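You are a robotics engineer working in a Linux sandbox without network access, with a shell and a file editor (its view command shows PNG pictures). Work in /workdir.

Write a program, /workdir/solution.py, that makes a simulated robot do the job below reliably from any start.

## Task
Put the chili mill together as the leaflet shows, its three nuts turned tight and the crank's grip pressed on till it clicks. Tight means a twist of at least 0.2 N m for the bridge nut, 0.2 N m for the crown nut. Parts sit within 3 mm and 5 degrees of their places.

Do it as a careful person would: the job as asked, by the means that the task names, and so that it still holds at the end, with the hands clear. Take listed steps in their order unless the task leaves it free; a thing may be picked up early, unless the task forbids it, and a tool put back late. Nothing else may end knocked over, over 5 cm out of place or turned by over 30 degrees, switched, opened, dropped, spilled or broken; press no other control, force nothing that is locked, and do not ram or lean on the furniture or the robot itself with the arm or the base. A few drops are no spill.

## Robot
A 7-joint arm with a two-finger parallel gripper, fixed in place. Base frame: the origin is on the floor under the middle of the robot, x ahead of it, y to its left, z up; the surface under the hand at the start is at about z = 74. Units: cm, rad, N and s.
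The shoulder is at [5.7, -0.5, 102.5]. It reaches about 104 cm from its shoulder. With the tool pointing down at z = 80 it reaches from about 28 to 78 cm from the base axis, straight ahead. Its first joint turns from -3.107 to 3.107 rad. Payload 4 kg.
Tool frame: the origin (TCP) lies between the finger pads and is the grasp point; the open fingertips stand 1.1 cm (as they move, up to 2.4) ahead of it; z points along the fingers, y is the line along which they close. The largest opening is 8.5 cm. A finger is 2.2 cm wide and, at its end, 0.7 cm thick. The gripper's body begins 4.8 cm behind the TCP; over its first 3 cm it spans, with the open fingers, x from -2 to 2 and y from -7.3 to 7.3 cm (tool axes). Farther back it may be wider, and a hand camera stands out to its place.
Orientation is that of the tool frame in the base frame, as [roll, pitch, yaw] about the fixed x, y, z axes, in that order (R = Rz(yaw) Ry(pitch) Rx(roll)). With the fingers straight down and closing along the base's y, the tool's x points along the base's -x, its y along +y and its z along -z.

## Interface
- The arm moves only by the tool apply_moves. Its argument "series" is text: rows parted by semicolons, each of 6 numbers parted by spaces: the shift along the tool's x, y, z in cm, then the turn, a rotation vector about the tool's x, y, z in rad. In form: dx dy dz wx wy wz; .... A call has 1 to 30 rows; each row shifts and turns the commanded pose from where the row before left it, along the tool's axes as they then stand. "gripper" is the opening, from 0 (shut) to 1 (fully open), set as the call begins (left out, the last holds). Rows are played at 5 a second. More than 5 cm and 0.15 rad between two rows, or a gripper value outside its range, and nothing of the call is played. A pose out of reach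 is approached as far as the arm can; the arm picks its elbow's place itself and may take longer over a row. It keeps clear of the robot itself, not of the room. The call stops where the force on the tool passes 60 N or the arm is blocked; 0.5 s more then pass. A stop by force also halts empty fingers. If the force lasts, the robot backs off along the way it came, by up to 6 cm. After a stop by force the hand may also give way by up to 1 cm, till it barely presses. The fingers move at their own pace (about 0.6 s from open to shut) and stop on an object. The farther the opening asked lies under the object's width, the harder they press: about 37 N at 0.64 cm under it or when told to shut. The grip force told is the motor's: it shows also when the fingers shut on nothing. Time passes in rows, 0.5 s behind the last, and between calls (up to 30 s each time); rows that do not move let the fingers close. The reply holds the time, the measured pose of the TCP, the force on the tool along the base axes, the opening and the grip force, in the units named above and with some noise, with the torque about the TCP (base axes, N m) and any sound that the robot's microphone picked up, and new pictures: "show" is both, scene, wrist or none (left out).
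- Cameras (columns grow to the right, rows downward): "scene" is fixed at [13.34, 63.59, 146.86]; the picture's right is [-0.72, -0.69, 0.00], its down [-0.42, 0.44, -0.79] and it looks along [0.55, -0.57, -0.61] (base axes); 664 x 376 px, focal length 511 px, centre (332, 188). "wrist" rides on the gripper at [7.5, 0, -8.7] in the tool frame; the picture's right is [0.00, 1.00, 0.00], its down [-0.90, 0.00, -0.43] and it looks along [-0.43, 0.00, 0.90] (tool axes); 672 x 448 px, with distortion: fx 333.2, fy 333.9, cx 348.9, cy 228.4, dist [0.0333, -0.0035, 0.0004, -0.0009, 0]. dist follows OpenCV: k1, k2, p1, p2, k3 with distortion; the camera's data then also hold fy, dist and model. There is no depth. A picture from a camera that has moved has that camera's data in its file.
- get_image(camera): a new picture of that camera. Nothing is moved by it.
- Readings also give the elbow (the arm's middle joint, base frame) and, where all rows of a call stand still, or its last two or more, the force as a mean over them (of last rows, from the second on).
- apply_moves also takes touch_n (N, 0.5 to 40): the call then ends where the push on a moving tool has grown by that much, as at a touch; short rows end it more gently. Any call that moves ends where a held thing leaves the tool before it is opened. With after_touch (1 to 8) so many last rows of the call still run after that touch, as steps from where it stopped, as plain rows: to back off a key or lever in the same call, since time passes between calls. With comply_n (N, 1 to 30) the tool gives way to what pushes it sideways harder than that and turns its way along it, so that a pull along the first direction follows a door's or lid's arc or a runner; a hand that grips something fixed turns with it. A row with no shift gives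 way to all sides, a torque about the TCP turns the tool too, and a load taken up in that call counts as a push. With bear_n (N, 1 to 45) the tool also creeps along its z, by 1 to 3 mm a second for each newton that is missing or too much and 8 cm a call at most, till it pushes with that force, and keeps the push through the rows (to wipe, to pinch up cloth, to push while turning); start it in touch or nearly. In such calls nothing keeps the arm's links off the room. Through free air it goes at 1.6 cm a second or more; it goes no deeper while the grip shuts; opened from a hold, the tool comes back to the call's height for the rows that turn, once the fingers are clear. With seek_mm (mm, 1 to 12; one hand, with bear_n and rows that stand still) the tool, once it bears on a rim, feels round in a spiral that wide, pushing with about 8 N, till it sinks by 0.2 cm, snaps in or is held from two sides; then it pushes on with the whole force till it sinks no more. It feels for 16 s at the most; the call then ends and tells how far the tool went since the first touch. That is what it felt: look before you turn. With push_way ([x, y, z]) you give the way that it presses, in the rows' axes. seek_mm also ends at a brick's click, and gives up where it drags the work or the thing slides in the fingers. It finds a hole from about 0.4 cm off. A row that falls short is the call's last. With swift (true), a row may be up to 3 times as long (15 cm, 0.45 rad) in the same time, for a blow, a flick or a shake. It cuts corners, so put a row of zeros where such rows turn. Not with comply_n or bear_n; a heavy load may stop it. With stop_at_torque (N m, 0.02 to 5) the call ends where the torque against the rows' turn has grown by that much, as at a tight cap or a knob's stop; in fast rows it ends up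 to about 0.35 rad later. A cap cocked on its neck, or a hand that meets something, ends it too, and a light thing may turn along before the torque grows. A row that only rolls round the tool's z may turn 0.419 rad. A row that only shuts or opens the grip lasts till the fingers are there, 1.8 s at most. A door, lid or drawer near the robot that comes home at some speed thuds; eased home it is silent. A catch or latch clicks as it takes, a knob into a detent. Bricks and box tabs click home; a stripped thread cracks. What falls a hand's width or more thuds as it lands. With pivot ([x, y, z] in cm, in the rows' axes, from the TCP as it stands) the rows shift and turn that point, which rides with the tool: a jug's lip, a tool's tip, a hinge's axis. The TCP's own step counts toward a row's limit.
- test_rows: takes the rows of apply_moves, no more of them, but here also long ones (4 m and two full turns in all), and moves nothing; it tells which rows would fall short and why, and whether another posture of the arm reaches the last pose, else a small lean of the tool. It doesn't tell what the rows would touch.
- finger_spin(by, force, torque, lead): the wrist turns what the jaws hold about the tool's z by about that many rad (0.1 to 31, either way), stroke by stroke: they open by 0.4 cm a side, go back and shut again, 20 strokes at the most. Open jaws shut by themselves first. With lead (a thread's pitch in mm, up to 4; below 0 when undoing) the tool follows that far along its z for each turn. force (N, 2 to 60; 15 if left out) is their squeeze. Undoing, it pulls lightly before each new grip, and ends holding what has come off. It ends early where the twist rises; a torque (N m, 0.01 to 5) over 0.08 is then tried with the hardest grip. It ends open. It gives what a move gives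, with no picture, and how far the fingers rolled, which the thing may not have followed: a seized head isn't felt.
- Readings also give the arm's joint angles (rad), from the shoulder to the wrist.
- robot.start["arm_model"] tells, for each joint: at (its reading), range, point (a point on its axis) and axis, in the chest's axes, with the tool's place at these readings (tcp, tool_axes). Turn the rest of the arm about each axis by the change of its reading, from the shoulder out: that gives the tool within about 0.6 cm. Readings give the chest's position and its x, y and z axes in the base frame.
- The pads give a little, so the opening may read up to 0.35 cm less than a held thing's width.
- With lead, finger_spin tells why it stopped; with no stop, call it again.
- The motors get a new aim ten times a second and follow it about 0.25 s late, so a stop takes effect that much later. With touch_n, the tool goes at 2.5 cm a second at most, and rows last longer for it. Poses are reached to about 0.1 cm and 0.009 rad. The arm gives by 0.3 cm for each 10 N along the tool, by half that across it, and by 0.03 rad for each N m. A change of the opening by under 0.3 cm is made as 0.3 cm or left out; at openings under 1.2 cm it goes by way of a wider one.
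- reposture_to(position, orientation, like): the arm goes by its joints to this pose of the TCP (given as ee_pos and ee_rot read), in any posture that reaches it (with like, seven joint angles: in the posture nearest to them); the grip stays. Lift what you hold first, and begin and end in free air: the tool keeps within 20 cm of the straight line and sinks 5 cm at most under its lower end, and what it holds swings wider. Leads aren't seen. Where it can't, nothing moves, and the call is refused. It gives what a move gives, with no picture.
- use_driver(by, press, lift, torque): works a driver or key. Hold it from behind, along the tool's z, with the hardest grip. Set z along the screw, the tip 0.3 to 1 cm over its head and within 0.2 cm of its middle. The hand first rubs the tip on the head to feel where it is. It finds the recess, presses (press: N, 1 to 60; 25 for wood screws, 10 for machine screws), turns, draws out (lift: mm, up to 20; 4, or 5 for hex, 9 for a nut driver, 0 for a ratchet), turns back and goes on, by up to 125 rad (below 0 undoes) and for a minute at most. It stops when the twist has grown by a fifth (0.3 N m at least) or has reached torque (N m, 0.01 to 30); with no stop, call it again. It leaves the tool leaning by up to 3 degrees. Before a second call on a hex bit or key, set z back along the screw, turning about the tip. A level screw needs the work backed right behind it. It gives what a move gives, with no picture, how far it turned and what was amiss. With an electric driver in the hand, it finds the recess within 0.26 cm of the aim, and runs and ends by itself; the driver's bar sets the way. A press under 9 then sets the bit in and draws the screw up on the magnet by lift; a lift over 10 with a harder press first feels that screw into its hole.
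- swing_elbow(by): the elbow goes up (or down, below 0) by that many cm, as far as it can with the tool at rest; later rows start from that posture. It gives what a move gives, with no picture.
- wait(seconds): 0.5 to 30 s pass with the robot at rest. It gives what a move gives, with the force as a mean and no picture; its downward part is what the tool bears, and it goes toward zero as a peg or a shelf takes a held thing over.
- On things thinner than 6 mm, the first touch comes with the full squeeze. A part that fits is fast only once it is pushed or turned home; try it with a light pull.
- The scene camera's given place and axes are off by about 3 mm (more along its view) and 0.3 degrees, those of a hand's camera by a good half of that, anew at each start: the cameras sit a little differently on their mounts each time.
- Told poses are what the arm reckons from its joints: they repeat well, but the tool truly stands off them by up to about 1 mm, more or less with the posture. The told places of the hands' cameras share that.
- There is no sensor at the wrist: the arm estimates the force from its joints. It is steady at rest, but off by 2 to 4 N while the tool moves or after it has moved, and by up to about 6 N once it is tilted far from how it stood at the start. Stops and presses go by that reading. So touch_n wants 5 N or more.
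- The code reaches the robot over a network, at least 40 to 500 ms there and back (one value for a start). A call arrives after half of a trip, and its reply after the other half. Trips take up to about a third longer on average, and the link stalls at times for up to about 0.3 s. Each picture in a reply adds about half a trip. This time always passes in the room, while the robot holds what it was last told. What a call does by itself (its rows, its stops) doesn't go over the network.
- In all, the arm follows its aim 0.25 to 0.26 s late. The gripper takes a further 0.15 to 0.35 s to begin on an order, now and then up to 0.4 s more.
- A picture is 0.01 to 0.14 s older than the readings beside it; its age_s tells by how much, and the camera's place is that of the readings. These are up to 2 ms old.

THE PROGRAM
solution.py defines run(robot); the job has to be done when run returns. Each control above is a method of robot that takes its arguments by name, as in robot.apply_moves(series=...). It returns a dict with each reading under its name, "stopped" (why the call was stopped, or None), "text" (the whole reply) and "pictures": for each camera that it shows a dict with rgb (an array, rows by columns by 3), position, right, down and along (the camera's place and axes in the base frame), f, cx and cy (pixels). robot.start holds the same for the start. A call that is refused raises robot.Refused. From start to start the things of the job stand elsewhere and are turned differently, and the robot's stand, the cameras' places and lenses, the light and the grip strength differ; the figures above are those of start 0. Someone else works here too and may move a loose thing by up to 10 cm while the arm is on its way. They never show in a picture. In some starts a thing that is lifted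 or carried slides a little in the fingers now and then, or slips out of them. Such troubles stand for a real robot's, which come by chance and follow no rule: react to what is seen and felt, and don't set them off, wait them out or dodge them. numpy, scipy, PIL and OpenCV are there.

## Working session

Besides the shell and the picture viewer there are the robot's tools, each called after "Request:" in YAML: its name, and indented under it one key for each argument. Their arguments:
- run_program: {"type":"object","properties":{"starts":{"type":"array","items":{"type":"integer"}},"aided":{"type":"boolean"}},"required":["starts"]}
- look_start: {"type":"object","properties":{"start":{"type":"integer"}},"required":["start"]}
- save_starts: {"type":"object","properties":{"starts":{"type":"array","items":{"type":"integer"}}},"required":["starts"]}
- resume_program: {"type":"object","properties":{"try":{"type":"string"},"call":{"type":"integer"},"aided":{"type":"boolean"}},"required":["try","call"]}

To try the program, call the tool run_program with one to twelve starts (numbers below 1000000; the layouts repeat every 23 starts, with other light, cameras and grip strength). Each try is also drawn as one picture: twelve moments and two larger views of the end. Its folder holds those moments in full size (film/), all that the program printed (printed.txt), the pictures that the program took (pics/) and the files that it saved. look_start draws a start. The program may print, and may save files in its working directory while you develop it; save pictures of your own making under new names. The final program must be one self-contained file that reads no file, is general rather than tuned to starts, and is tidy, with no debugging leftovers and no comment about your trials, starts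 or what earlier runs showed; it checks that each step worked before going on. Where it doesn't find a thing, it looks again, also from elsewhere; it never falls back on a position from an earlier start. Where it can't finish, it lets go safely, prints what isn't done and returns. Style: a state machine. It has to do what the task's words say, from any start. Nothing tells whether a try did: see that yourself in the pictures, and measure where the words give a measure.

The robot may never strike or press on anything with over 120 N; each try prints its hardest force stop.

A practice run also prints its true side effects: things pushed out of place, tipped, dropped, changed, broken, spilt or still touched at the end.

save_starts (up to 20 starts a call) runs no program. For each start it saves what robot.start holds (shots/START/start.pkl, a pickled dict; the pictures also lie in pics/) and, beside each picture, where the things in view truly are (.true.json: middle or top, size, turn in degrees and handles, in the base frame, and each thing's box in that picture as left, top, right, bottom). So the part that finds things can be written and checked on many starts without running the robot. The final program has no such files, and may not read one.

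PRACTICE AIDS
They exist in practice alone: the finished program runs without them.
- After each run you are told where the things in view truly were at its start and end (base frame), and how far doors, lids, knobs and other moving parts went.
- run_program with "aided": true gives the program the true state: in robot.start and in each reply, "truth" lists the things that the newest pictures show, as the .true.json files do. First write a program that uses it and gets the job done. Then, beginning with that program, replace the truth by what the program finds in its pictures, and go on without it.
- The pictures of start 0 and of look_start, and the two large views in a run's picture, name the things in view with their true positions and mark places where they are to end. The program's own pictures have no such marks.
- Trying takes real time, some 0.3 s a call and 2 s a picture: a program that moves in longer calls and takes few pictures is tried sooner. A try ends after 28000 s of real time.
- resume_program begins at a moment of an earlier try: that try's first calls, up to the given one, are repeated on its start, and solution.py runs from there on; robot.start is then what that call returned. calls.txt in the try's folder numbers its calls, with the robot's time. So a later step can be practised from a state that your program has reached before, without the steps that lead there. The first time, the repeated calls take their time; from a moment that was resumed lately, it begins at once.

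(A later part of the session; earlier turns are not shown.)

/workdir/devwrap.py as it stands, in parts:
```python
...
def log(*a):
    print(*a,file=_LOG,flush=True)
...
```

```bash
cd /workdir && cat src/h_sight.py src/e_fit.py src/b_models.py devwrap.py lg.sh _quick.py
```

```text
# ---------------------------------------------------------------- finding things

def find_board(views, table):
    """The board's pose, from the rectangle that best covers the board's pixels; None if there is none."""
    cell = 1.5
    ticks = np.arange(-120, 120.1, cell)
    grid = np.stack([*np.meshgrid(ticks, ticks), np.full((len(ticks),) * 2, table + BOARD_THICKNESS)], -1)
    evidence, seen = 0.0, 0.0
    for view in views:
        u, v = np.moveaxis(np.clip(view.project(grid), 0, view.size - 2).astype(int) // 2, -1, 0)
        shown = view.frames(grid) & (view.screened[v, u] == 0)
        evidence += shown * (view.chance(grid, ('board',)) - 0.6 * view.chance(grid, ('other',)))
        seen += shown
    evidence = evidence / np.maximum(seen, 1)
    around = grid[:47, :47] - grid[23, 23]
    best = (0.2, None)
    for yaw in np.radians(np.arange(0, 180, 3)):
        kernel = np.clip((BOARD.half - np.abs(around @ about_z(yaw)))[..., :2].min(-1) / cell + 0.5, 0, 1)
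        scores = cv2.filter2D(evidence, -1, kernel / kernel.sum(), borderType=cv2.BORDER_CONSTANT)
        if scores.max() > best[0]:
            middle = grid.reshape(-1, 3)[scores.argmax()] - UP * BOARD_THICKNESS
            best = (scores.max(), Pose(middle, about_z(yaw + np.pi * (about_z(yaw)[:, 1] @ middle < 0))))
    return best[1]


class Finder:
    """Tells from pictures where things lie in the room."""

    def __init__(self, room):
        self.room = room

    def spots(self, kind, views, taken):
        """The likeliest places of a thing's middle, best first, leaving out what the taken bodies explain."""
        shape, board = SHAPES[kind], self.room.bodies['board'].pose
        height = self.room.table + 0.6 + {'case': 4.0, 'leaflet': 13.0}.get(kind, shape.half[2])
        full = 2.0 * np.prod(np.sort(shape.half)[1:]) if kind != 'crank' else 8.0
        marks = [(view, patch) for view in views for patch in view.patches(labels_of(kind))
                 if not any(miss(view, patch, body.middle) < body.shape.reach * 0.8 for body in taken)]
        found = []
        for view, patch in marks:
            spot = view.on_level(patch.ray, height)
            if (np.abs(board.local(spot)[:2]) < BOARD.half[:2] + (40 if kind == 'leaflet' else 28)).all():
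                support = {}
                for other, seen in marks:
                    if miss(other, seen, spot) < 0.5 * shape.reach + 0.9:
                        area = seen.area * (other.camera.local(spot)[2] / other.focal[0]) ** 2
                        support[other] = max(support.get(other, 0), min(area / full, 1))
                absent = sum(v.frames(spot, 30) and v not in support for v in views)
                found.append((sum(support.values()) - 0.15 * absent, spot))
        spots = []
        for score, spot in sorted(found, key=lambda f: -f[0]):
            if score > 0.1 and all(norm(spot - other) > shape.reach + 0.6 for other in spots):
                spots.append(spot)
        return spots[:4]

    def outline_poses(self, kind, views, spot):
        """The few distinct poses that fit the thing's outlines best, with their costs."""
        shape, rotations = CASE_BLOCK if kind == 'case' else SHAPES[kind], attitudes(kind)
        tilts = np.arccos(np.clip(rotations[:, 2, 2], -1, 1))
        standing = {'case': (self.room.table + BOARD_THICKNESS + 0.35, 0.1), 'leaflet': (self.room.table, 0.1)}
        floor, play = standing.get(kind, (self.room.table + 0.9, 0.6))
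        for slack in (0.9, 0.0):
            planes = [touching_planes(v, patches, spot) for v in views if (patches := patches_at(v, kind, spot, slack))]
            if not planes:
                return []
            planes = np.vstack(sorted(planes, key=lambda p: p[0, 4] * (1 + 4 * p[:, 5].mean()))[:5])
            origins, costs = fit_outline(shape, rotations, np.r_[planes, [[0, 0, -1, -floor, play, 0]]], spot)
            costs = (costs + 0.7 * (tilts > 0.01) + 0.5 * (tilts > 0.7)) / (4 + (planes[:, 5] == 0).sum())
            spot = origins[costs.argmin()] + rotations[costs.argmin()] @ shape.middle
        poses, left = [], costs < costs.min() + 0.3
        while left.any() and len(poses) < 4:
            k = np.flatnonzero(left)[costs[left].argmin()]
            poses.append((Pose(origins[k], rotations[k]), costs[k]))
            alike = rotations[:, :, 2] @ rotations[k][:, 2] if kind in ROUND else (np.einsum('hij,ij->h', rotations, rotations[k]) - 1) / 2
            left &= alike < np.cos(0.3)
        if kind in ROUND and all(pose.axis[2] < 0.9999 for pose, _ in poses):
            poses.append((Pose(origins[0], rotations[0]), costs[0]))
        return poses

    def level(self, kind, pose):
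        """The pose made exactly level, or exactly lying, if it is nearly so on the table or the board; else None."""
        shape = SHAPES[kind]
        tilt = angle_between(pose.axis, UP)
        quarter = round(tilt / (np.pi / 2))
        if abs(tilt - quarter * np.pi / 2) * 2 * shape.reach > 1.0 or (quarter == 1 and kind not in ROUND):
            return None
        rotation = swing(pose.axis, (UP, unit(pose.axis * LEVEL), -UP)[quarter]) @ pose.R
        return Pose(pose(shape.middle) - rotation @ shape.middle, rotation)

    def refine(self, kind, pose, views, blockers, reaches=(6, 4, 2.5, 2)):
        shape = SHAPES[kind]
        if kind == 'leaflet':
            return pose, 0.5
        sway = 0.02 if kind == 'case' else 0.1
        pose, share = fit_edges([Body(shape, pose)], views, [0.3, 0.3, 0.2, sway, sway, 0.1], blockers, reaches)
        level = self.level(kind, pose)
        if level is not None:
            body = Body(shape, level)
            floor = self.room.floor_at(body.middle)
            if abs(body.lowest - floor) < 0.3:
                body = Body(shape, level.shifted(UP * (floor - body.lowest)))
            lift = 0.03 if abs(body.lowest - floor) < 0.01 else 0.1
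            level, agreed = fit_edges([body], views, [0.1, 0.1, lift, 0, 0, 0.05], blockers, (4, 2.5, 2))
            if agreed > share - 0.06:
                return level, max(agreed, share) + 0.04
        return pose, share

    def estimate(self, name, views, spot):
        """The pose of the thing near that spot and how sure that is, from 0 to about 1; (None, 0) if it is not there."""
        kind, best = kind_of(name), (None, 0.0)
        blockers = [b for b in self.room.others(name, 'leaflet') if norm(b.middle - spot) < 25 or b.shape is BOARD]
        for pose, cost in self.outline_poses(kind, views, spot):
            middle = pose(SHAPES[kind].middle)
            near = [v for v in views if v.tool and v.frames(pose(SHAPES[kind].corners)).any()]
            near = sorted(near, key=lambda v: norm(v.eye - middle) + 30 * (not v.shows(middle[None])[0]))[:3]
            pose, share = self.refine(kind, pose, near, blockers) if near else (pose, 0.3)
            shown, agreed = likeness(kind, pose, views, blockers)
            merit = share + 0.8 * agreed + 0.25 * telltale(kind, pose, views) - 0.5 * cost
            if agreed > 0.45 and shown > 0.3 and merit > best[1]:
                best = (pose, merit)
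        return best

    def search(self, name, views, least=0.45):
        """Looks for the thing anywhere in the views and enters it in the room. Returns whether it was found."""
        kind = kind_of(name)
        twins = [body for other, body in self.room.bodies.items() if kind_of(other) == kind and other != name]
        best = (None, least)
        for spot in self.spots(kind, views, twins):
            pose, merit = self.estimate(name, views, spot)
            if merit > best[1] and all(norm(pose(twin.shape.middle) - twin.middle) > 1.2 for twin in twins):
                best = (pose, merit)
            if best[1] > 1.0:
                break
        if best[0] is not None:
            self.room.place(name, best[0])
        return best[0] is not None


# ---------------------------------------------------------------- fitting shapes to the edges in pictures

def seen_edges(view, body, blockers=()):
    """The edge points of a body that the view shows, and their tangents."""
    eye = body.pose.local(view.eye)
    points, tangents, shown = body.shape.all_edges(eye)
    shown &= view.frames(body.pose(points))
    shown[shown] = ~body.shape.hides(points[shown], eye)
    shown[shown] = view.shows(body.pose(points[shown]), blockers)
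    return body.pose(points[shown]), tangents[shown] @ body.pose.R.T


def edge_normals(view, points, tangents):
    pixels = view.project(points)
    return pixels, unit(view.project(points + 0.01 * tangents) - pixels)[:, ::-1] * (1, -1)


def match_edges(view, points, tangents, pivot, reach):
    """For each edge point: its pixel offset, the trust in it, and how it follows a nudge about the pivot."""
    if not len(points):
        return np.zeros(0), np.zeros(0), np.zeros((0, 6))
    pixels, normals = edge_normals(view, points, tangents)
    slopes = np.stack([((view.project(points + 0.01 * e) - pixels) * normals).sum(1) / 0.01 for e in np.eye(3)], 1)
    return (*view.nearest_edges(pixels, normals, reach), np.c_[slopes, np.cross(points - pivot, slopes)])


def pull_to_edges(edges_at, pose, spread, reaches, axes=None):
    """Moves a pose till the edges that edges_at(pose) lists, as (view, points, tangents), lie on those in the views.

    spread is how far the pose may be off: three shifts and three turns along the axes (those of the base if None).
    Returns the pose and the share of the edges that the pictures bear out.
    """
    frame = np.kron(np.eye(2), np.eye(3) if axes is None else axes)
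    stiffness = frame @ np.diag(1 / np.maximum(spread, 1e-5) ** 2) @ frame.T
    first, share = pose, 0.0
    for reach in reaches:
        matches = [match_edges(*edges, pose.t, reach) for edges in edges_at(pose)]
        offsets, trust, slopes = map(np.concatenate, zip(*matches))
        step, drift = np.zeros(6), pose.step_from(first)
        for width in np.geomspace(0.6, 0.25, 5) * reach:
            weights = 0.5 * trust / (1 + ((offsets - slopes @ step) / width) ** 2) ** 2
            step = np.linalg.solve(slopes.T @ (slopes * weights[:, None]) + stiffness,
                                   slopes.T @ (weights * offsets) - stiffness @ drift)
        pose = pose.nudged(step)
        share = float((trust * np.exp(-((offsets - slopes @ step) / 0.9) ** 2)).sum() / (len(trust) + 5))
    return pose, share


def fit_edges(bodies, views, spread, blockers=(), reaches=(6, 4, 2.5, 2), axes=None):
    """Moves the bodies as one, about the middle of the first, onto the edges in the views. Gives the first's pose."""
    pivot = Pose(bodies[0].middle)
    riding = [Body(body.shape, pivot.inverse() @ body.pose) for body in bodies]

    def edges_at(pose):
        placed = [Body(body.shape, pose @ body.pose) for body in riding]
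        return [(view, *seen_edges(view, body, [b for b in placed if b is not body] + list(blockers)))
                for view in views for body in placed]

    pose, share = pull_to_edges(edges_at, pivot, spread, reaches, axes)
    return pose @ riding[0].pose, share


def camera_correction(views):
    """How the hand camera really sits on its mount, told by the edges of the open finger pads."""
    view = copy.copy(views[0])
    view.tones, view.camera = np.mean([v.tones for v in views], axis=0), CAMERA_MOUNT
    lines = [(np.linspace(a, b, count) * flip, np.tile(unit(np.subtract(b, a)) * flip, (count, 1)))
             for a, b, count in PAD_LINES for flip in ((1, 1, 1), (1, -1, 1))]
    points, tangents = map(np.concatenate, zip(*lines))
    shifts = np.array(list(itertools.product(np.arange(-0.72, 0.73, 0.06), repeat=3)))
    pixels = view.project(points + shifts[:, None]).astype(np.float32)
    normals = edge_normals(view, points, tangents)[1].astype(np.float32)
    steps = np.subtract(*[cv2.remap(view.tones, pixels + side * normals, None, cv2.INTER_LINEAR) for side in (1, -1)])
    rough = Pose(shifts[np.minimum(np.linalg.norm(steps, axis=2), 0.3).mean(1).argmax()])
    pose, _ = pull_to_edges(lambda p: [(view, p(points), tangents)], rough, [0.2] * 3 + [0.002] * 3, (3, 2, 2))
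    return CAMERA_MOUNT.inverse() @ pose.inverse() @ CAMERA_MOUNT


# ---------------------------------------------------------------- fitting shapes to labelled outlines

def miss(view, patch, point):
    return norm(cross(patch.ray, point - view.eye))


def patches_at(view, kind, point, slack=0.0):
    """The patches of that kind which may belong to a thing whose middle is at the point."""
    shape = SHAPES[kind]
    near = sorted((p for p in view.patches(labels_of(kind)) if miss(view, p, point) < shape.reach + slack),
                  key=lambda p: miss(view, p, point))
    if kind == 'nut':
        return near[:1]
    return [p for p in near if p.area > 0.12 * max(other.area for other in near)]


def touching_planes(view, patches, point):
    """Planes through the eye that touch the patches: rows of normal, offset, tolerance and whether it may be cut."""
    rays, cut = np.concatenate([p.rays for p in patches]), np.concatenate([p.cut for p in patches])
    middle = unit(rays.mean(0))
    ways = circle(14) @ swing(UP, middle).T
    extent = rays / (rays @ middle)[:, None] @ ways.T
    normals = unit(ways - extent.max(0)[:, None] * middle)
    tolerance = 0.03 + norm(point - view.eye) / view.focal[0] + (0 if view.tool else 0.4)
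    return np.c_[normals, normals @ view.eye, np.full(len(ways), tolerance), cut[extent.argmax(0)]]


def fit_outline(shape, rotations, planes, guess, spread=30.0, axes=None):
    """For each rotation, the pose in which the shape best touches the planes, and its cost.

    guess and spread tell where the shape's middle is thought to be, along the axes.
    """
    normals, offsets, widths, loose = planes[:, :3], planes[:, 3], planes[:, 4], planes[:, 5] > 0
    corners = (shape.corners - shape.middle).astype(np.float32)
    reach = np.concatenate([(corners @ (normals @ some).swapaxes(1, 2).astype(np.float32)).max(1)
                            for some in np.array_split(rotations, len(rotations) // 100 + 1)])
    wanted = offsets - reach - normals @ guess
    axes = np.eye(3) if axes is None else axes
    stiffness = axes @ np.diag(np.ones(3) / np.square(spread)) @ axes.T
    weights = np.where(loose, 0.03, 1.0) / widths ** 2 * np.ones_like(wanted)
    outer = (normals[:, :, None] * normals[:, None]).reshape(-1, 9)
    for _ in range(7):
        shifts = np.linalg.solve((weights @ outer).reshape(-1, 3, 3) + stiffness, ((weights * wanted) @ normals)[..., None])[..., 0]
        errors = (shifts @ normals.T - wanted) / widths
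        share = np.where(loose & (errors > 0), 0.03, 1.0)
        weights = share / (1 + (errors / 1.5) ** 2) / widths ** 2
    costs = (share * np.log1p((errors / 1.5) ** 2)).sum(1) + 0.4 * np.einsum('hi,ij,hj->h', shifts, stiffness, shifts)
    return guess + shifts - rotations @ shape.middle, costs


@functools.lru_cache(None)
def attitudes(kind):
    """The orientations in which a thing of that kind may lie."""
    def leaning(tilts, step):
        return [turn(tilt * way) for tilt in tilts for way in circle(max(1, round(2 * np.pi * np.sin(tilt) / step)))]

    if kind in ROUND:
        return np.array(leaning(np.radians(np.arange(0, 91 if kind in EITHER_WAY_UP else 181, 7.5)), 0.14))
    yaws = [about_z(angle) for angle in np.radians(np.arange(0, 360, 6))]
    if kind in ('case', 'leaflet'):
        return np.array(yaws)
    long_side = np.eye(3)[SHAPES[kind].half.argmax()]
    rolled = [turn(angle * long_side) for angle in np.radians(np.arange(45, 316, 22.5))]
    return np.array([yaw @ lean for yaw in yaws for lean in leaning(np.radians([0, 8, 16, 24]), 0.19) + rolled])


def likeness(kind, pose, views, blockers=()):
    """How much of the thing the views should show at that pose, in views' worth, and how well their labels agree."""
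    body = Body(CASE_BLOCK if kind == 'case' else SHAPES[kind], pose)
    inside = body.shape.surface(0.4 if body.shape.reach < 4 else round(body.shape.reach / 10, 1))
    inside = pose(inside[::len(inside) // 60 + 1] * 0.94 + body.shape.middle * 0.06)
    labels = labels_of(kind) + ('bore',) + ('rods',) * (kind == 'case')
    chances = np.concatenate([view.chance(inside[view.shows(inside, blockers)], labels) for view in views])
    return len(chances) / len(inside), float(chances.sum() / (len(chances) + 2))


def telltale(kind, pose, views):
    """Evidence, from -1 to 1, that the thing is this way round: its one bore, its knob or its wooden top."""
    marks = {'crown': ((0, 0, 0), -UP, 'bore'), 'grip': ((0, 0, 0), -UP, 'bore'),
             'crank': ((0, 0, PIN_FOOT), UP, 'bore'), 'till': ((0, -6.0, 2.2), UP, 'knob'),
             'case': ((0, 4.3, CASE_TOP), UP, 'wood')}
    if kind not in marks:
        return 0.0
    spot, facing, label = marks[kind]
    points = pose(spot + 0.12 * circle(4))
    weights = np.array([max(0, unit(v.eye - points[0]) @ pose.R @ facing - 0.25) * v.shows(points).all() for v in views])
    votes = np.array([2 * v.chance(points, (label,)).max() - 1 for v in views])
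    return float(weights @ votes / (weights.sum() + 0.15))


# ---------------------------------------------------------------- what things look like (cm)

LABELS = ('other', 'board', 'leaflet', 'plate', 'wood', 'seat', 'rods', 'till', 'knob', 'cone', 'ring', 'sleeve',
          'hopper', 'bridge', 'nut', 'washer', 'collar', 'crank', 'crown', 'grip', 'bore')

POST_X, POST_TOP, STUD_TOP, SPINDLE_TOP = 5.7, 13.4, 15.7, 18.3
APRON_TOP, CASE_TOP, CASE_FRONT, SEAT_TOP = 1.6, 6.6, -5.15, 7.3
CRANK_THROW, CRANK_ANGLE, PIN_FOOT, PIN_TOP = 8.0, np.radians(40), 1.6, 3.6
BOARD_THICKNESS = 1.2

BOARD = Shape(
    [Box((-30, 30), (-16, 16), (0, BOARD_THICKNESS), 'board'), rod(0.65, BOARD_THICKNESS, 2.0, 26, -4.5, 'board'),
     Box((21.6, 22.4), (2.7, 5.3), (BOARD_THICKNESS, 2.3), 'board')]
    + [Box((x - 0.3, x + 0.3), (9.9, 13.1), (BOARD_THICKNESS, 2.2), 'board') for x in (17, 24)]
    + [rod(0.27, BOARD_THICKNESS, 2.2, x, y, 'board') for x, y in ((15, 4), (-21.5, -8.5))])

LEAFLET = Shape([Box((-21, 21), (-0.15, 0.15), (0, length), 'leaflet', Pose((0, foot, 0), turn([lean, 0, 0])))
                 for foot, length, lean in ((-9.55, 29.7, -0.468), (9.55, 27.1, 0.213))])

CASE = Shape(
    [Box((-7.74, 7.74), (-11.44, 6.44), (0.35, APRON_TOP), 'plate'),
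     Box((-6.9, 6.9), (-5.28, 5.28), (5.05, CASE_TOP), 'wood'),
     Box((-6.8, -2.9), (CASE_FRONT, 5.15), (APRON_TOP, 5.05), 'wood'),
     Box((2.9, 6.8), (CASE_FRONT, 5.15), (APRON_TOP, 5.05), 'wood'),
     Box((-2.9, 2.9), (4.2, 5.15), (APRON_TOP, 5.05), 'wood'),
     tube(2.8, 3.29, CASE_TOP, SEAT_TOP, 'seat'),
     rod(0.4, CASE_TOP, SPINDLE_TOP, label='rods')]
    + [rod(0.65, CASE_TOP, POST_TOP, x, label='rods') for x in (-POST_X, POST_X)]
    + [rod(0.28, POST_TOP, STUD_TOP, x, label='rods') for x in (-POST_X, POST_X)])

SHAPES = {
    'board': BOARD, 'leaflet': LEAFLET, 'case': CASE,
    'till': Shape([Box((-2.72, -2.39), (-4.5, 4.5), (0, 3.1)), Box((2.39, 2.72), (-4.5, 4.5), (0, 3.1)),
                   Box((-2.72, 2.72), (-4.5, -4.17), (0, 3.1)), Box((-2.72, 2.72), (4.17, 4.5), (0, 3.1)),
                   Box((-2.39, 2.39), (-4.17, 4.17), (0, 0.38)),
                   Turned([(0, 0), (0.37, 0), (0.37, 0.8), (0.66, 0.8), (0.89, 1.05), (0.89, 1.9), (0.66, 2.13),
                           (0, 2.13)], Pose((0, -4.5, 1.72), turn([np.pi / 2, 0, 0])), 'knob')]),
    'cone': Shape([Turned([(0.47, 0), (1.6, 0), (1.6, 0.3), (0.95, 2.0), (0.95, 3.2), (0.47, 3.2)])]),
    'ring': Shape([tube(1.72, 2.6, 0, 2.0)]),
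    'sleeve': Shape([tube(0.45, 0.79, 0, 3.5)]),
    'hopper': Shape([Turned([(2.78, 0), (3.02, 0), (3.02, 1.6), (4.7, 4.52), (4.7, 5.8), (4.47, 5.8), (4.47, 4.6),
                             (2.78, 1.7)])]),
    'bridge': Shape([Box((-7, 7), (-1.1, 1.1), (0, 0.8))],
                    [(x, 0, z, r, up) for x, r in ((0, 0.45), (-POST_X, 0.36), (POST_X, 0.36))
                     for z, up in ((0.8, 1), (0, -1))]),
    'nut': Shape([Turned([(0.33, 0), (0.75, 0), (0.75, 0.4), (1.33, 0.4), (1.33, 1.5), (0.33, 1.5)])]),
    'washer': Shape([tube(0.47, 1.09, 0, 0.5)]),
    'collar': Shape([tube(0.48, 1.87, 0, 1.0)]),
    'crank': Shape([tube(0.45, 1.06, 0, PIN_FOOT), Box((0.8, 9.0), (-0.68, 0.68), (1.03, PIN_FOOT)),
                    rod(0.33, PIN_FOOT, PIN_TOP, CRANK_THROW)]),
    'crown': Shape([Turned([(0.42, 0), (1.05, 0), (1.29, 0.27), (1.29, 1.5), (1.08, 1.88), (0.7, 2.2), (0, 2.2),
                            (0, 1.5), (0.42, 1.5)])]),
    'grip': Shape([Turned([(0.42, 0), (1.22, 0), (1.39, 0.25), (1.39, 3.4), (1.17, 3.83), (0.92, 3.97), (0, 3.97),
                           (0, 2.0), (0.42, 2.0)])]),
}
CASE_BLOCK = Shape(CASE.solids[:6])
ROUND = ('cone', 'ring', 'sleeve', 'hopper', 'nut', 'washer', 'collar', 'crown', 'grip')
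EITHER_WAY_UP = ('ring', 'sleeve', 'washer', 'collar', 'bridge')
BLIND_BORE = ('crown', 'grip')
PARTS = ('till', 'cone', 'ring', 'sleeve', 'hopper', 'bridge', 'first nut', 'second nut', 'washer', 'collar', 'crank',
         'crown', 'grip')


def kind_of(name):
    return name.split()[-1]


def labels_of(kind):
    return {'till': ('till', 'knob'), 'case': ('plate', 'wood', 'seat')}.get(kind, (kind,))


# ================= DEV ONLY
import pickle as _pk, time as _tm, traceback as _tb
_LOG=open('log.txt','w'); _SHOTS=[]; _J={}
def log(*a):
    print(*a,file=_LOG,flush=True)
np.set_printoptions(precision=2,suppress=True,linewidth=200)
_TN={'till':'spice till','cone':'cone burr','ring':'ring burr','sleeve':'spacer sleeve','hopper':'mill hopper','bridge':'mill bridge','nut':'bridge nut','washer':'thrust washer','collar':'setting collar','crank':'mill crank','crown':'crown nut','grip':'crank grip','case':'mill case'}
def _terr(name,pose):
    tr=_J.get('truth') or []; sh=SHAPES[kind_of(name)]; c=pose(sh.middle)
    ts=[t for t in tr if t['name']==_TN.get(kind_of(name))]
    if not ts: return ''
    t=min(ts,key=lambda t:norm(np.array(t['centre'])-c))
    return f"err {c-np.array(t['centre'])} tilt {np.degrees(angle_between(pose.axis,UP)):.0f}/{t['tilt']}"
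_call=Arm.call
def _call2(self,control,**a):
    if control=='apply_moves': d=f"{a['series'].count(';')+1} rows "+' '.join(f'{k}={np.round(v,2)}' for k,v in a.items() if k!='series')
    else: d=control+' '+' '.join(f'{k}={np.round(v,2)}' for k,v in a.items())
    _J['n']=_J.get('n',0)+1
    try: r=_call(self,control,**a)
    except Trouble as e: log('   REFUSED',d,e); raise
    known=('time_s','ee_pos','ee_rot','ft_force','torque:','width','finger_force','joint angles','elbow','chest','joints allow','mean force')
    extra=' | '.join(l for l in r['text'].splitlines() if not l.startswith(known)).replace('the force on the tool changed by as much as was asked','TOUCH').replace('; the commanded pose is now the measured one','').split('; the commanded pose now')[0]
    log(f"   #{_J['n']} t{r['time_s']:.0f} {d} -> {self.pose.t} F{np.array(r['ft_force']).round(1)} w{self.opening:.2f} {extra}")
    return r
Arm.call=_call2
class _Rob:
    def __init__(s,r): s._r=r
    def __getattr__(s,k): return getattr(s._r,k)
    def get_image(s,**a):
        rep=s._r.get_image(**a); _J['n']=_J.get('n',0)+1; _J['truth']=rep.get('truth'); j=_J['job']; p=dict(rep['pictures'][a['camera']]); p['rgb']=cv2.imencode('.png',p['rgb'])[1]
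        pk=lambda q:(q.t,q.R)
        _SHOTS.append(dict(pic=p,tag=_J.get('state'),name=j.name,opening=j.arm.opening if a['camera']=='wrist' else None,truth=rep.get('truth'),q=j.arm.reply['joint angles'],corr=pk(j.arm.correction),
            bodies={k:pk(b.pose) for k,b in j.room.bodies.items()},load=pk(j.load.pose) if j.load else None,mounted=list(j.room.mounted),n=_J['n']))
        log(f"   #{_J['n']} picture {len(_SHOTS)-1} {a['camera']}"); return rep
def _trace(cls,name,fmt):
    f=getattr(cls,name,None)
    if f is None: return
    def g(self,*a,**k):
        t=_tm.process_time(); r=f(self,*a,**k); log(f'  {name}:',fmt(self,a,r),f'({_tm.process_time()-t:.1f}s)'); return r
    setattr(cls,name,g)
_trace(Finder,'estimate',lambda s,a,r:f"{a[0]} {len(a[1])} views "+(f"merit {r[1]:.2f} at {r[0](SHAPES[kind_of(a[0])].middle)} axis {r[0].axis} {_terr(a[0],r[0])}" if r[0] else 'none'))
_trace(Eyes,'confirm',lambda s,a,r:f"{r.t-s.room.bodies[a[0]].pose.t} {_terr(a[0],r)}" if r else 'GONE')
_trace(Eyes,'in_hand',lambda s,a,r:f"moved {r[0].middle-a[0].middle} turned {np.degrees(turn_vector(r[0].pose.R@a[0].pose.R.T))[1]:.1f} share {r[1]:.2f} {_terr(_J['job'].name,a[1].tool@r[0].pose)}" if r and r[0] else 'LOST')
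_trace(Eyes,'mill_again',lambda s,a,r:f"share {r} case {s.room.bodies['case'].pose.t} {np.degrees(s.room.bodies['case'].pose.yaw):.2f}")
_trace(Planner,'transfer',lambda s,a,r:f"{a[0]} pitch {np.degrees(r[0].grasp.pitch):.0f} cost {r[0].grasp.cost:.1f}+{r[0].cost:.1f} open {r[0].opening:.1f}" if r else a[0]+' NONE')
_trace(Eyes,'off_seat',lambda s,a,r:f"{a[0]} {r if r is None else round(r,2)} {_terr(a[0],s.room.bodies[a[0]].pose)}")
_trace(Eyes,'crank_angle',lambda s,a,r:f"{np.degrees(r):.1f} true {[t['yaw'] for t in _J.get('truth') or [] if t['name'] in('mill crank','mill case')]}")
def _state(name):
    f=getattr(Job,name)
    def g(self,*a):
        _J['state']=name; log(f'== {name} {self.name}'+(f' left {self.left_to_go():.2f}' if self.load and self.put else ''))
        try: return f(self,*a)
        except Trouble as e: log('!! TROUBLE',e); raise
    g.__name__=name; setattr(Job,name,g)
for _n in [n for n,f in vars(Job).items() if callable(f) and f.__code__.co_argcount==1 and not n.startswith('_') and n not in('run','left_to_go','holds_it','feed','feel_in','empty_hand')]: _state(_n)
_choose=Job.choose
def _choose2(self):
    _J.setdefault('saved',{})[_J.get('n',0)]=dict(bodies={k:(b.pose.t,b.pose.R) for k,b in self.room.bodies.items()},mounted=list(self.room.mounted),corr=(self.arm.correction.t,self.arm.correction.R))
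    _pk.dump(_J['saved'],open('saved.pkl','wb')); log('SAVED',_J.get('n',0)); return _choose(self)
Job.choose=_choose2
RESUME=None; QUICK=False
def print(*a,**k):
    import builtins; builtins.print(*a,**(k or dict(file=_LOG,flush=True)))
def run(robot):
    j=_J['job']=Job(_Rob(robot))
    if RESUME:
        n,st=_pk.loads(base64.b64decode(RESUME)); _J['n']=n; j.room.bodies={k:Body(SHAPES[kind_of(k)],Pose(*p)) for k,p in st['bodies'].items()}; j.room.mounted=st['mounted']; j.arm.correction=Pose(*st['corr']); j.eyes.calibrated=True
        first=j.survey
        def once(): del j.survey; return j.choose
        j.survey=once
    if QUICK:
        spin=Job.spin
        def quick(self,torque):
            if self.name=='crown': return spin(self,torque)
            self.arm.call('finger_spin',by=5,force=15,torque=torque,lead=THREAD_PITCH)
        Job.spin=quick; off=Eyes.off_seat; Eyes.off_seat=lambda s,n,v: (lambda r: r if r is None or 'nut' not in n else r-0.6)(off(s,n,v))
    try: j.run()
    except Exception: log(_tb.format_exc()); print('CRASH')
    finally: _pk.dump(_SHOTS,open('shots.pkl','wb')); log('cpu',_tm.process_time())
#!/bin/sh
# lg.sh RUN FROM-PATTERN [N]: the log from the first line that matches on
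sed -n "/$2/,\$p" /workdir/runs/$1/log.txt | grep -v "picture [0-9]" | head -${3:-60} | sed 's/  */ /g' | cut -c1-${4:-200}
QUICK=True
```

```bash
cd /workdir && cat > ctx.sh <<'EOF'
#!/bin/sh
# ctx.sh RUN K [BEFORE] [AFTER] [WIDTH]: log round the K-th trouble
n=$(grep -n '!! TROUBLE' /workdir/runs/$1/log.txt | sed -n "${2}p" | cut -d: -f1)
a=$((n-${3:-20})); [ $a -lt 1 ] && a=1
sed -n "${a},$((n+${4:-3}))p" /workdir/runs/$1/log.txt | sed 's/  */ /g; s/push_way=[^]]*]//; s/; the commanded pose is now the measured one//' | cut -c1-${5:-190}
EOF
chmod +x ctx.sh; ./ctx.sh 015_start0 1 22 40
```

```text
 #20 picture 10 wrist
 estimate: case 2 views merit 1.43 at [67.27 -0.74 84.45] axis [ 0. -0. 1.] err [0.07 0.06 0.15] tilt 0/0 (0.6s)
SAVED 20
== choose None
== plan_mounting till
 #21 t41 8 rows gripper=1.0 -> [45.57 4.76 85.62] F[-0.2 1.4 0.6] w8.51 
 #22 picture 11 wrist
 estimate: till 1 views merit 1.57 at [45.62 4.51 75.55] axis [ 0. -0. 1.] err [ 0.02 -0.09 0.05] tilt 0/0 (0.2s)
 #23 t46 18 rows gripper=1.0 -> [49.19 5.9 85.04] F[ 0.6 2.5 -0.8] w8.51 
 #24 picture 12 wrist
 estimate: till 2 views merit 1.38 at [45.61 4.52 75.56] axis [-0. -0. 1.] err [ 0.01 -0.08 0.06] tilt 0/0 (0.3s)
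 transfer: till pitch 16 cost 0.4+0.2 open 7.4 (1.5s)
== take till
 #25 t52 15 rows gripper=0.88 -> [45.56 2.12 81.06] F[1. 2.7 0.2] w7.39 
 #26 picture 13 wrist
 confirm: [-0.05 0.05 0. ] err [-0.04 -0.03 0.06] tilt 0/0 (0.1s)
 #27 t54 7 rows touch_n=10 -> [45.61 2.96 77.78] F[ 1.1 1.1 -0.2] w7.39 
 #28 t56 3 rows gripper=0.55 -> [45.61 2.96 77.81] F[ 0.9 0.9 -0.3] w5.52 
 #29 picture 14 wrist
 in_hand: moved [ 0.03 -0. -0. ] turned -0.0 share 0.52 err [ 0.02 -0.01 -0.02] tilt 0/0 (0.0s)
== lift till
 #30 t58 4 rows -> [45.65 2.9 80.82] F[0.7 1.5 0.1] w4.40 stopped in row 4: the held thing left the tool
!! TROUBLE the arm did not get there: stopped in row 4: the held thing left the tool
lift: the arm did not get there: stopped in row 4: the held thing left the tool
== recover till
 #31 t60 3 rows gripper=0.66 -> [45.66 2.91 80.82] F[ 0.2 1.5 -0.1] w5.68 
 #32 t61 5 rows -> [45.74 1.86 84.68] F[ 0.9 2. -0.4] w5.68 
== survey till
 #33 t64 13 rows gripper=1.0 -> [ 52.72 22.02 100.88] F[0.8 0.6 0.7] w8.51 
 #34 picture 15 wrist
 #35 t67 7 rows gripper=1.0 -> [ 52.95 -0.71 101.05] F[ 1.3 0.6 -2.1] w8.51 
 #36 picture 16 wrist
 #37 t69 7 rows gripper=1.0 -> [ 52.87 -23.47 100.87] F[0.1 0.5 0.7] w8.51 
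 #38 picture 17 wrist
 #39 t72 5 rows gripper=1.0 -> [ 69.36 -21.97 100.89] F[ 0.3 -0.4 -1.1] w8.51 
 #40 picture 18 wrist
 #41 t74 6 rows gripper=1.0 -> [ 69.27 -0.56 100.95] F[0.6 1.1 0.3] w8.51 
 #42 picture 19 wrist
 #43 t76 6 rows gripper=1.0 -> [ 69.15 20.78 100.91] F[ 0.7 0.4 -0.4] w8.51 
 #44 picture 20 wrist
 #45 picture 21 scene
 estimate: till 7 views merit 1.15 at [45.78 4.34 75.42] axis [ 0.16 -0.02 0.99] err [ 0.18 0.04 -0.08] tilt 10/0 (0.4s)
 estimate: cone 7 views merit 1.21 at [68.72 13.29 76.81] axis [0. 0. 1.] err [0.02 0.09 0.01] tilt 0/0 (0.5s)
 estimate: ring 7 views merit 1.36 at [74.03 22.41 76.2 ] axis [-0. 0. 1.] err [ 0.03 0.11 -0. ] tilt 0/0 (0.4s)
 estimate: sleeve 7 views merit 1.15 at [54.08 30.17 75.75] axis [-0. 0. 1.] err [-0.02 0.07 0.05] tilt 0/0 (0.1s)
 estimate: hopper 7 views merit 1.14 at [72.86 33.52 76.93] axis [-0. 0. 1.] err [-0.04 0.12 0.03] tilt 0/0 (0.3s)
 estimate: bridge 7 views merit 1.35 at [ 76.8 -21.16 76.62] axis [-0. -0. 1.] err [0.1 0.14 0.02] tilt 0/0 (0.4s)
 estimate: first nut 7 views merit 1.28 at [ 58.06 -16.19 75.95] axis [ 0. -0. 1.] err [0.06 0.11 0.05] tilt 0/0 (0.4s)
 estimate: second nut 7 views merit 1.15 at [ 44.47 -11.23 74.75] axis [ 0. -0. 1.] err [0.07 0.07 0.05] tilt 0/0 (0.3s)
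 estimate: washer 7 views merit 1.41 at [ 60.81 -26.71 76.21] axis [-0. -0. 1.] err [0.11 0.09 0.01] tilt 0/0 (0.3s)
 estimate: collar 7 views merit 1.31 at [ 46.7 -29.24 74.5 ] axis [0. 0. 1.] err [ 0.1 0.06 -0. ] tilt 0/0 (0.3s)
 estimate: crank 7 views merit 1.23 at [ 69.28 -19.65 76.99] axis [-0. 0. 1.] err [ 0.08 0.05 -0.01] tilt 0/0 (0.6s)
 estimate: crown 7 views merit 1.27 at [ 44.33 -16.2 75.1 ] axis [ 0. -0. 1.] err [0.03 0.1 0. ] tilt 0/0 (0.2s)
 estimate: grip 7 views merit 1.40 at [54.51 -9.71 76.55] axis [0.85 0.51 0.15] err [ 0.21 0.09 -0.05] tilt 81/90 (0.6s)
== locate_case till
 #46 t84 7 rows gripper=1.0 -> [ 69.79 -0.78 101.74] F[-0.4 2.4 -0.1] w8.51 
 #47 picture 22 wrist
 estimate: case 1 views merit 1.44 at [67.24 -0.72 84.46] axis [-0. -0. 1.] err [0.04 0.08 0.16] tilt 0/0 (0.2s)
 #48 t89 18 rows gripper=1.0 -> [65.61 -9.69 99.39] F[ 0.6 3.1 -0.3] w8.51 
 #49 picture 23 wrist
 estimate: case 2 views merit 1.46 at [67.26 -0.72 84.26] axis [-0. -0. 1.] err [ 0.06 0.08 -0.04] tilt 0/0 (0.6s)
SAVED 49
== choose till
```

```bash
cd /workdir && ./ctx.sh 015_start0 2 62 22 | grep -v picture
```

```text
 estimate: crown 7 views merit 1.27 at [ 44.33 -16.2 75.1 ] axis [ 0. -0. 1.] err [0.03 0.1 0. ] tilt 0/0 (0.2s)
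 estimate: grip 7 views merit 1.40 at [54.51 -9.71 76.55] axis [0.85 0.51 0.15] err [ 0.21 0.09 -0.05] tilt 81/90 (0.6s)
== locate_case till
 #46 t84 7 rows gripper=1.0 -> [ 69.79 -0.78 101.74] F[-0.4 2.4 -0.1] w8.51 
 estimate: case 1 views merit 1.44 at [67.24 -0.72 84.46] axis [-0. -0. 1.] err [0.04 0.08 0.16] tilt 0/0 (0.2s)
 #48 t89 18 rows gripper=1.0 -> [65.61 -9.69 99.39] F[ 0.6 3.1 -0.3] w8.51 
 estimate: case 2 views merit 1.46 at [67.26 -0.72 84.26] axis [-0. -0. 1.] err [ 0.06 0.08 -0.04] tilt 0/0 (0.6s)
SAVED 49
== choose till
== plan_mounting till
 #50 t92 8 rows gripper=1.0 -> [45.75 4.59 85.5 ] F[-0.8 1.1 -1.5] w8.51 
 estimate: till 1 views merit 1.58 at [45.69 4.25 75.55] axis [ 0. -0. 1.] err [ 0.09 -0.05 0.05] tilt 0/0 (0.2s)
 #52 t97 18 rows gripper=1.0 -> [49.22 5.58 84.96] F[1.3 1.7 0.8] w8.51 
 estimate: till 2 views merit 1.42 at [45.68 4.26 75.55] axis [-0. -0. 1.] err [ 0.08 -0.04 0.05] tilt 0/0 (0.4s)
 transfer: till pitch 16 cost 0.4+0.2 open 7.4 (0.7s)
== take till
 #54 t102 15 rows gripper=0.88 -> [45.73 1.74 81.22] F[2.2 2. 0.3] w7.44 
 confirm: [-0.03 0.04 0. ] err [0.05 0. 0.05] tilt 0/0 (0.1s)
 #56 t105 8 rows touch_n=10 -> [45.66 2.7 77.69] F[1.5 1.9 0.9] w7.44 
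 #57 t106 2 rows -> [45.61 2.73 77.79] F[ 2. 1.7 -0.2] w7.44 
 #58 t107 2 rows -> [45.62 2.72 77.79] F[ 2. 1.8 -0.2] w7.44 
 #59 t109 3 rows gripper=0.55 -> [45.62 2.72 77.8 ] F[ 1.9 1.6 -0.3] w5.48 
 in_hand: moved [ 0.01 0.01 -0. ] turned 0.0 share 0.51 err [ 0.02 0.02 -0.02] tilt 0/0 (0.0s)
== lift till
 #61 t111 4 rows -> [45.64 2.73 80.81] F[ 0.3 2.3 -1. ] w5.48 
== carry till
 #62 t116 21 rows -> [56.78 -0.75 80.5 ] F[ 0.7 1.3 -1.2] w5.48 
== align till left 9.75
 in_hand: moved [ 0. -0.01 -0. ] turned 0.0 share 0.49 err [ 0.05 -0.03 0.01] tilt 1/1 (0.0s)
 mill_again: share True case [69.7 -0.79 74.94] -89.67 (0.0s)
== insert till left 9.62
 #64 t117 2 rows -> [56.55 -0.89 80.52] F[ 0.8 0.6 -0.3] w5.48 
 #65 t118 2 rows -> [56.58 -0.89 80.51] F[1.3 0.6 2.6] w5.48 
 #66 t121 15 rows touch_n=6.0 -> [57.29 -0.85 80.5 ] F[-0.3 2.1 0.1] w5.48 stopped in row 10: TOUCH
 #67 t122 2 rows -> [56.77 -0.86 80.47] F[ 2. -0.3 2.5] w5.48 
== align till left 9.72
 in_hand: moved [ 0.01 0. -0. ] turned 0.0 share 0.49 err [-0. -0. -0.07] tilt 0/0 (0.0s)
 mill_again: share True case [69.68 -0.81 74.94] -89.71 (0.0s)
== insert till left 9.66
 #69 t123 2 rows -> [56.49 -0.86 80.48] F[ 1.7 -0.2 3. ] w5.48 
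 #70 t124 2 rows -> [56.49 -0.86 80.48] F[1.1 0.3 4.2] w5.48 
 #71 t125 2 rows -> [56.52 -0.87 80.49] F[-0.3 -0.9 5.1] w5.48 
 #72 t128 15 rows touch_n=6.0 -> [57.36 -0.88 80.49] F[1.6 2.1 2.6] w5.48 stopped in row 11: TOUCH
 #73 t129 2 rows -> [56.74 -0.87 80.44] F[2.7 0.9 5.8] w5.48 
== align till left 9.69
 in_hand: moved [ 0. -0. -0.] turned 0.0 share 0.48 err [-0.01 0.04 -0.05] tilt 1/1 (0.0s)
 mill_again: share True case [69.69 -0.79 74.94] -89.67 (0.0s)
== insert till left 9.66
 #75 t130 2 rows -> [56.49 -0.86 80.48] F[2. 0.7 3.4] w5.48 
 #76 t131 2 rows -> [56.49 -0.85 80.48] F[0.6 0. 4.5] w5.48 
 #77 t132 2 rows -> [56.52 -0.86 80.48] F[-0.7 1.2 5.4] w5.48 
 #78 t135 15 rows touch_n=6.0 -> [57.23 -0.94 80.49] F[ 0.3 -0.5 2.9] w5.48 stopped in row 11: TOUCH
 #79 t136 2 rows -> [56.78 -0.87 80.47] F[1.6 1.1 4.1] w5.48 
!! TROUBLE the till does not go in
insert: the till does not go in
== recover till left 9.65
== set_aside till left 9.65
!! TROUBLE there is no place to set the till down
set_aside: there is no place to set the till down
== recover till left 9.65
== set_aside till left 9.65
!! TROUBLE there is no place to set the till down
set_aside: there is no place to set the till down
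== recover till left 9.65
== set_aside till left 9.65
!! TROUBLE there is no place to set the till down
set_aside: there is no place to set the till down
== recover till left 9.65
 #80 t138 30 rows touch_n=6.0 -> [56.73 -0.86 80.47] F[-0.4 -0.2 1.6] w5.48 stopped in row 3: TOUCH
 #81 t139 3 rows gripper=0.79 -> [56.75 -0.86 80.47] F[0.3 0. 0.4] w6.69 
 #82 t141 5 rows -> [55.62 -0.86 84.3 ] F[0.5 2.1 0.3] w6.69 
== survey till
 #83 t143 8 rows gripper=1.0 -> [ 52.81 22.01 101.05] F[ 0.3 1.3 -0.2] w8.47 
 #85 t146 7 rows gripper=1.0 -> [ 53.02 -0.76 100.93] F[0.2 0.5 0.1] w8.47 
```

```bash
cd /workdir && ./ctx.sh 015_start1 1 48 60 | grep -v " picture "
```

```text
 estimate: crown 1 views merit 1.50 at [47.95 14.97 76.3 ] axis [ 0. -0. 1.] err [-0.15 0.07 0. ] tilt 0/0 (0.2s)
 #286 t656 18 rows gripper=1.0 -> [48.36 15.67 82.59] F[ 1.9 -2.1 1.2] w8.53 
 estimate: crown 2 views merit 1.45 at [47.99 14.93 76.4 ] axis [ 0.03 -0.01 1. ] err [-0.11 0.03 0.1 ] tilt 2/0 (0.3s)
 transfer: crown pitch 0 cost 0.0+0.0 open 4.6 (0.1s)
== take crown
 #288 t661 20 rows gripper=0.54 -> [48.19 14.89 81.62] F[-0.1 -0.8 1. ] w4.64 
 confirm: [-0.04 0.01 0. ] err [-0.15 0.04 0.1 ] tilt 2/0 (0.1s)
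 #290 t664 8 rows touch_n=10 -> [47.95 15.01 78.08] F[0.4 0.6 2.8] w4.64 
 #291 t665 2 rows -> [48.06 14.85 78.1 ] F[-0.2 0.3 1.1] w4.64 
 #292 t666 2 rows -> [47.97 14.98 78.13] F[-0.2 0.2 0.3] w4.64 
 #293 t669 3 rows gripper=0.21 -> [47.97 14.97 78.03] F[ 0.4 -1.1 -0.1] w2.56 
 in_hand: moved [-0.03 -0.01 -0. ] turned 0.0 share 0.51 err [-0.15 0.07 0.12] tilt 2/0 (0.0s)
== lift crown left -15.57
 #295 t670 4 rows -> [47.96 14.93 81.03] F[ 0.1 0.1 -0.5] w2.56 
== carry crown left -12.58
 #296 t674 12 rows -> [64.64 14.18 98.84] F[ 0.4 -0.1 -0.1] w2.56 
== align crown left 3.63
 in_hand: moved [-0.02 -0. -0. ] turned 0.0 share 0.53 err [-0.19 0.08 0.15] tilt 0/2 (0.0s)
 mill_again: share True case [64.62 14.25 75.19] -89.75 (0.2s)
== insert crown left 3.66
 #298 t676 4 rows -> [64.62 14.27 96.73] F[ 1.5 -0.4 3. ] w2.56 
 #299 t677 2 rows -> [64.63 14.28 96.82] F[ 1.5 -0.7 2.4] w2.56 
 #300 t678 2 rows -> [64.61 14.17 96.81] F[1.5 0.1 1.2] w2.56 
 #301 t681 14 rows touch_n=6.0 -> [64.57 14.31 95.97] F[ 0.6 -1. 2.5] w2.56 stopped in row 13: TOUCH
 #302 t698 10 rows bear_n=8  seek_mm=5 -> [64.55 14.34 95.86] F[-2.1 -3. 8.2] w2.56 the tool went since the first touch: [0.0, 0.02, -0.1]
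 #303 t700 5 rows -> [64.59 14.45 98.32] F[ 0.9 0.3 -0.2] w2.56 
== align crown left 3.11
 in_hand: moved [ 0.01 -0. 0. ] turned 0.0 share 0.47 err [-0.14 0.04 -0.02] tilt 0/1 (0.0s)
 mill_again: share True case [64.61 14.22 75.19] -89.80 (0.2s)
== insert crown left 3.09
 #305 t702 3 rows -> [64.62 14.23 96.79] F[0.8 0.2 0.1] w2.56 
 #306 t706 14 rows touch_n=6.0 -> [64.55 14.3 95.87] F[ 0.9 -0.4 1.4] w2.56 stopped in row 14: TOUCH
 #307 t723 10 rows bear_n=8  seek_mm=5 -> [64.57 14.3 95.8 ] F[-2.8 -2.1 8.4] w2.56 the tool went since the first touch: [0.0, 0.0, -0.08]
 #308 t725 5 rows -> [64.69 14.32 98.17] F[ 2.9 -0.9 0.3] w2.56 
== align crown left 2.95
 in_hand: moved [-0.03 0. 0. ] turned 0.0 share 0.54 err [-0.14 0.1 -0.05] tilt 0/1 (0.0s)
 mill_again: share True case [64.63 14.22 75.19] -89.77 (0.2s)
== insert crown left 2.95
 #310 t727 3 rows -> [64.63 14.21 96.85] F[ 1.4 -0.8 0.5] w2.56 
 #311 t731 15 rows touch_n=6.0 -> [64.58 14.27 95.81] F[ 1.5 -0.6 3.5] w2.56 stopped in row 15: TOUCH
 #312 t748 10 rows bear_n=8  seek_mm=5 -> [64.58 14.3 95.73] F[-3.8 -3.6 6.2] w2.56 the tool went since the first touch: [0.0, 0.01, -0.07]
 #313 t750 5 rows -> [64.66 14.46 98.39] F[ 0.4 -2.8 0.8] w2.56 
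!! TROUBLE the crown does not go in
insert: the crown does not go in
== recover crown left 3.16
== set_aside crown left 3.16
== lift crown left 3.16
 #314 t751 4 rows -> [ 64.65 14.39 101.36] F[ 0.7 -0.6 -0.3] w2.56 
== carry crown left 6.13
 #315 t754 10 rows -> [53.44 -3.9 80.51] F[ 2.2 -0.7 0.1] w2.56 
== align crown left 2.59
 in_hand: moved [-0.05 -0. 0. ] turned 0.0 share 0.57 err [-0.22 0.13 -0.09] tilt 0/1 (0.0s)
== insert crown left 2.61
 #317 t756 4 rows -> [53.65 -3.84 78.53] F[ 2.5 -0.4 0.3] w2.56 
 #318 t757 2 rows -> [53.51 -3.91 78.53] F[1.9 0.1 0.7] w2.56 
 #319 t758 2 rows -> [53.59 -4.02 78.46] F[2.8 1.4 0.8] w2.56 
 #320 t761 9 rows touch_n=6.0 -> [53.54 -3.94 77.82] F[2.5 0.9 5.1] w2.56 
== release crown left -0.10
 #321 t762 3 rows gripper=0.4 -> [53.55 -3.95 77.73] F[3.4 0.8 2.8] w3.44 
 #322 t764 6 rows -> [53.58 -3.94 81.73] F[-0.1 0. 1. ] w3.44 
SAVED 322
== choose crown
== plan_mounting crown
 #323 t766 2 rows gripper=1.0 -> [52.08 -2.7 82.31] F[ 1.3 -2.8 2.4] w8.53 
 estimate: crown 1 views merit 1.50 at [53.53 -3.94 76.3 ] axis [-0. 0. 1.] err [-0.17 0.06 0. ] tilt 0/0 (0.1s)
 #325 t772 21 rows gripper=1.0 -> [53.66 -3.21 82.59] F[ 1.9 -1.8 -1.8] w8.53 
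 estimate: crown 2 views merit 1.39 at [53.55 -3.99 76.48] axis [0.02 0.05 1. ] err [-0.15 0.01 0.18] tilt 3/0 (0.3s)
 transfer: crown pitch 0 cost 0.0+0.0 open 4.6 (0.0s)
== take crown
 #327 t774 6 rows gripper=0.54 -> [53.66 -3.76 81.69] F[0.7 0.4 3.1] w4.64 
 confirm: [-0.01 -0.01 -0. ] err [-0.15 -0. 0.18] tilt 3/0 (0.1s)
 #329 t778 9 rows touch_n=10 -> [53.69 -4.06 78.13] F[0.8 0. 0.5] w4.64 
 #330 t780 2 rows -> [53.47 -3.85 78.12] F[ 0.9 -1.6 0.2] w4.64 
 #331 t781 2 rows -> [53.57 -3.95 78.26] F[ 0.4 -1.1 -0.4] w4.64 
 #332 t783 3 rows gripper=0.21 -> [53.56 -3.95 78.26] F[ 0.3 -1.2 -0.5] w2.52 
 in_hand: moved [ 0.01 -0.01 0. ] turned 0.0 share 0.55 err [-0.08 -0.01 0.17] tilt 3/0 (0.0s)
== lift crown left 0.17
 #334 t785 4 rows -> [53.53 -3.9 81.24] F[ 1.7 -0.9 -1.4] w2.52 
== carry crown left 3.17
 #335 t788 13 rows -> [64.64 14.13 99.03] F[ 1. -0.8 -0.7] w2.52 
== align crown left 3.65
 in_hand: moved [ 0.03 0. -0. ] turned 0.0 share 0.49 err [-0.11 0.04 0.14] tilt 0/3 (0.0s)
 mill_again: share True case [64.62 14.3 75.19] -89.69 (0.2s)
== insert crown left 3.61
 #337 t790 3 rows -> [64.61 14.22 97.01] F[-0.3 -2.2 1.4] w2.52 
 #338 t792 2 rows -> [64.52 14.25 97.04] F[ 0. -2. 0.6] w2.52 
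 #339 t794 15 rows touch_n=6.0 -> [64.58 14.21 96.21] F[ 2. -1.7 1.4] w2.52 stopped in row 11: TOUCH
 #340 t802 10 rows bear_n=8  seek_mm=5 -> [64.6 14.23 96.19] F[ 1.6 -1.8 0.9] w2.48 the tool went since the first touch: [0.02, 0.02, -0.01] | stopped in row 10: it sank and bears again, or 
== screw crown left 0.77
 #341 t865 finger_spin by=20 force=15 torque=0.07 lead=1.25 -> [64.71 14.25 96. ] F[ 0.4 -0.8 0.3] w3.84 fingers rolled: 12.741 | strokes: 5
 #342 t930 finger_spin by=20 force=15 torque=0.07 lead=1.25 -> [64.57 14.25 95.86] F[ 0.1 -0.9 0.2] w3.84 fingers rolled: 12.566 | strokes: 5
 #343 t1002 finger_spin by=20 force=15 torque=0.07 lead=1.25 -> [64.59 14.26 95.72] F[ 1.8 -1.3 0.2] w3.76 fingers rolled: 12.043 | strokes: 6 | stopped: the twist at the wrist rose to the t
 #344 t1004 6 rows -> [64.54 14.23 99.68] F[-0.7 -0.3 -1.5] w3.80 
== square_crank crown
 #345 t1006 6 rows gripper=1.0 -> [ 67.67 8.23 101.46] F[-2.3 0.2 0. ] w8.53 
 mill_again: share True case [64.66 14.17 75.19] -89.88 (0.2s)
```

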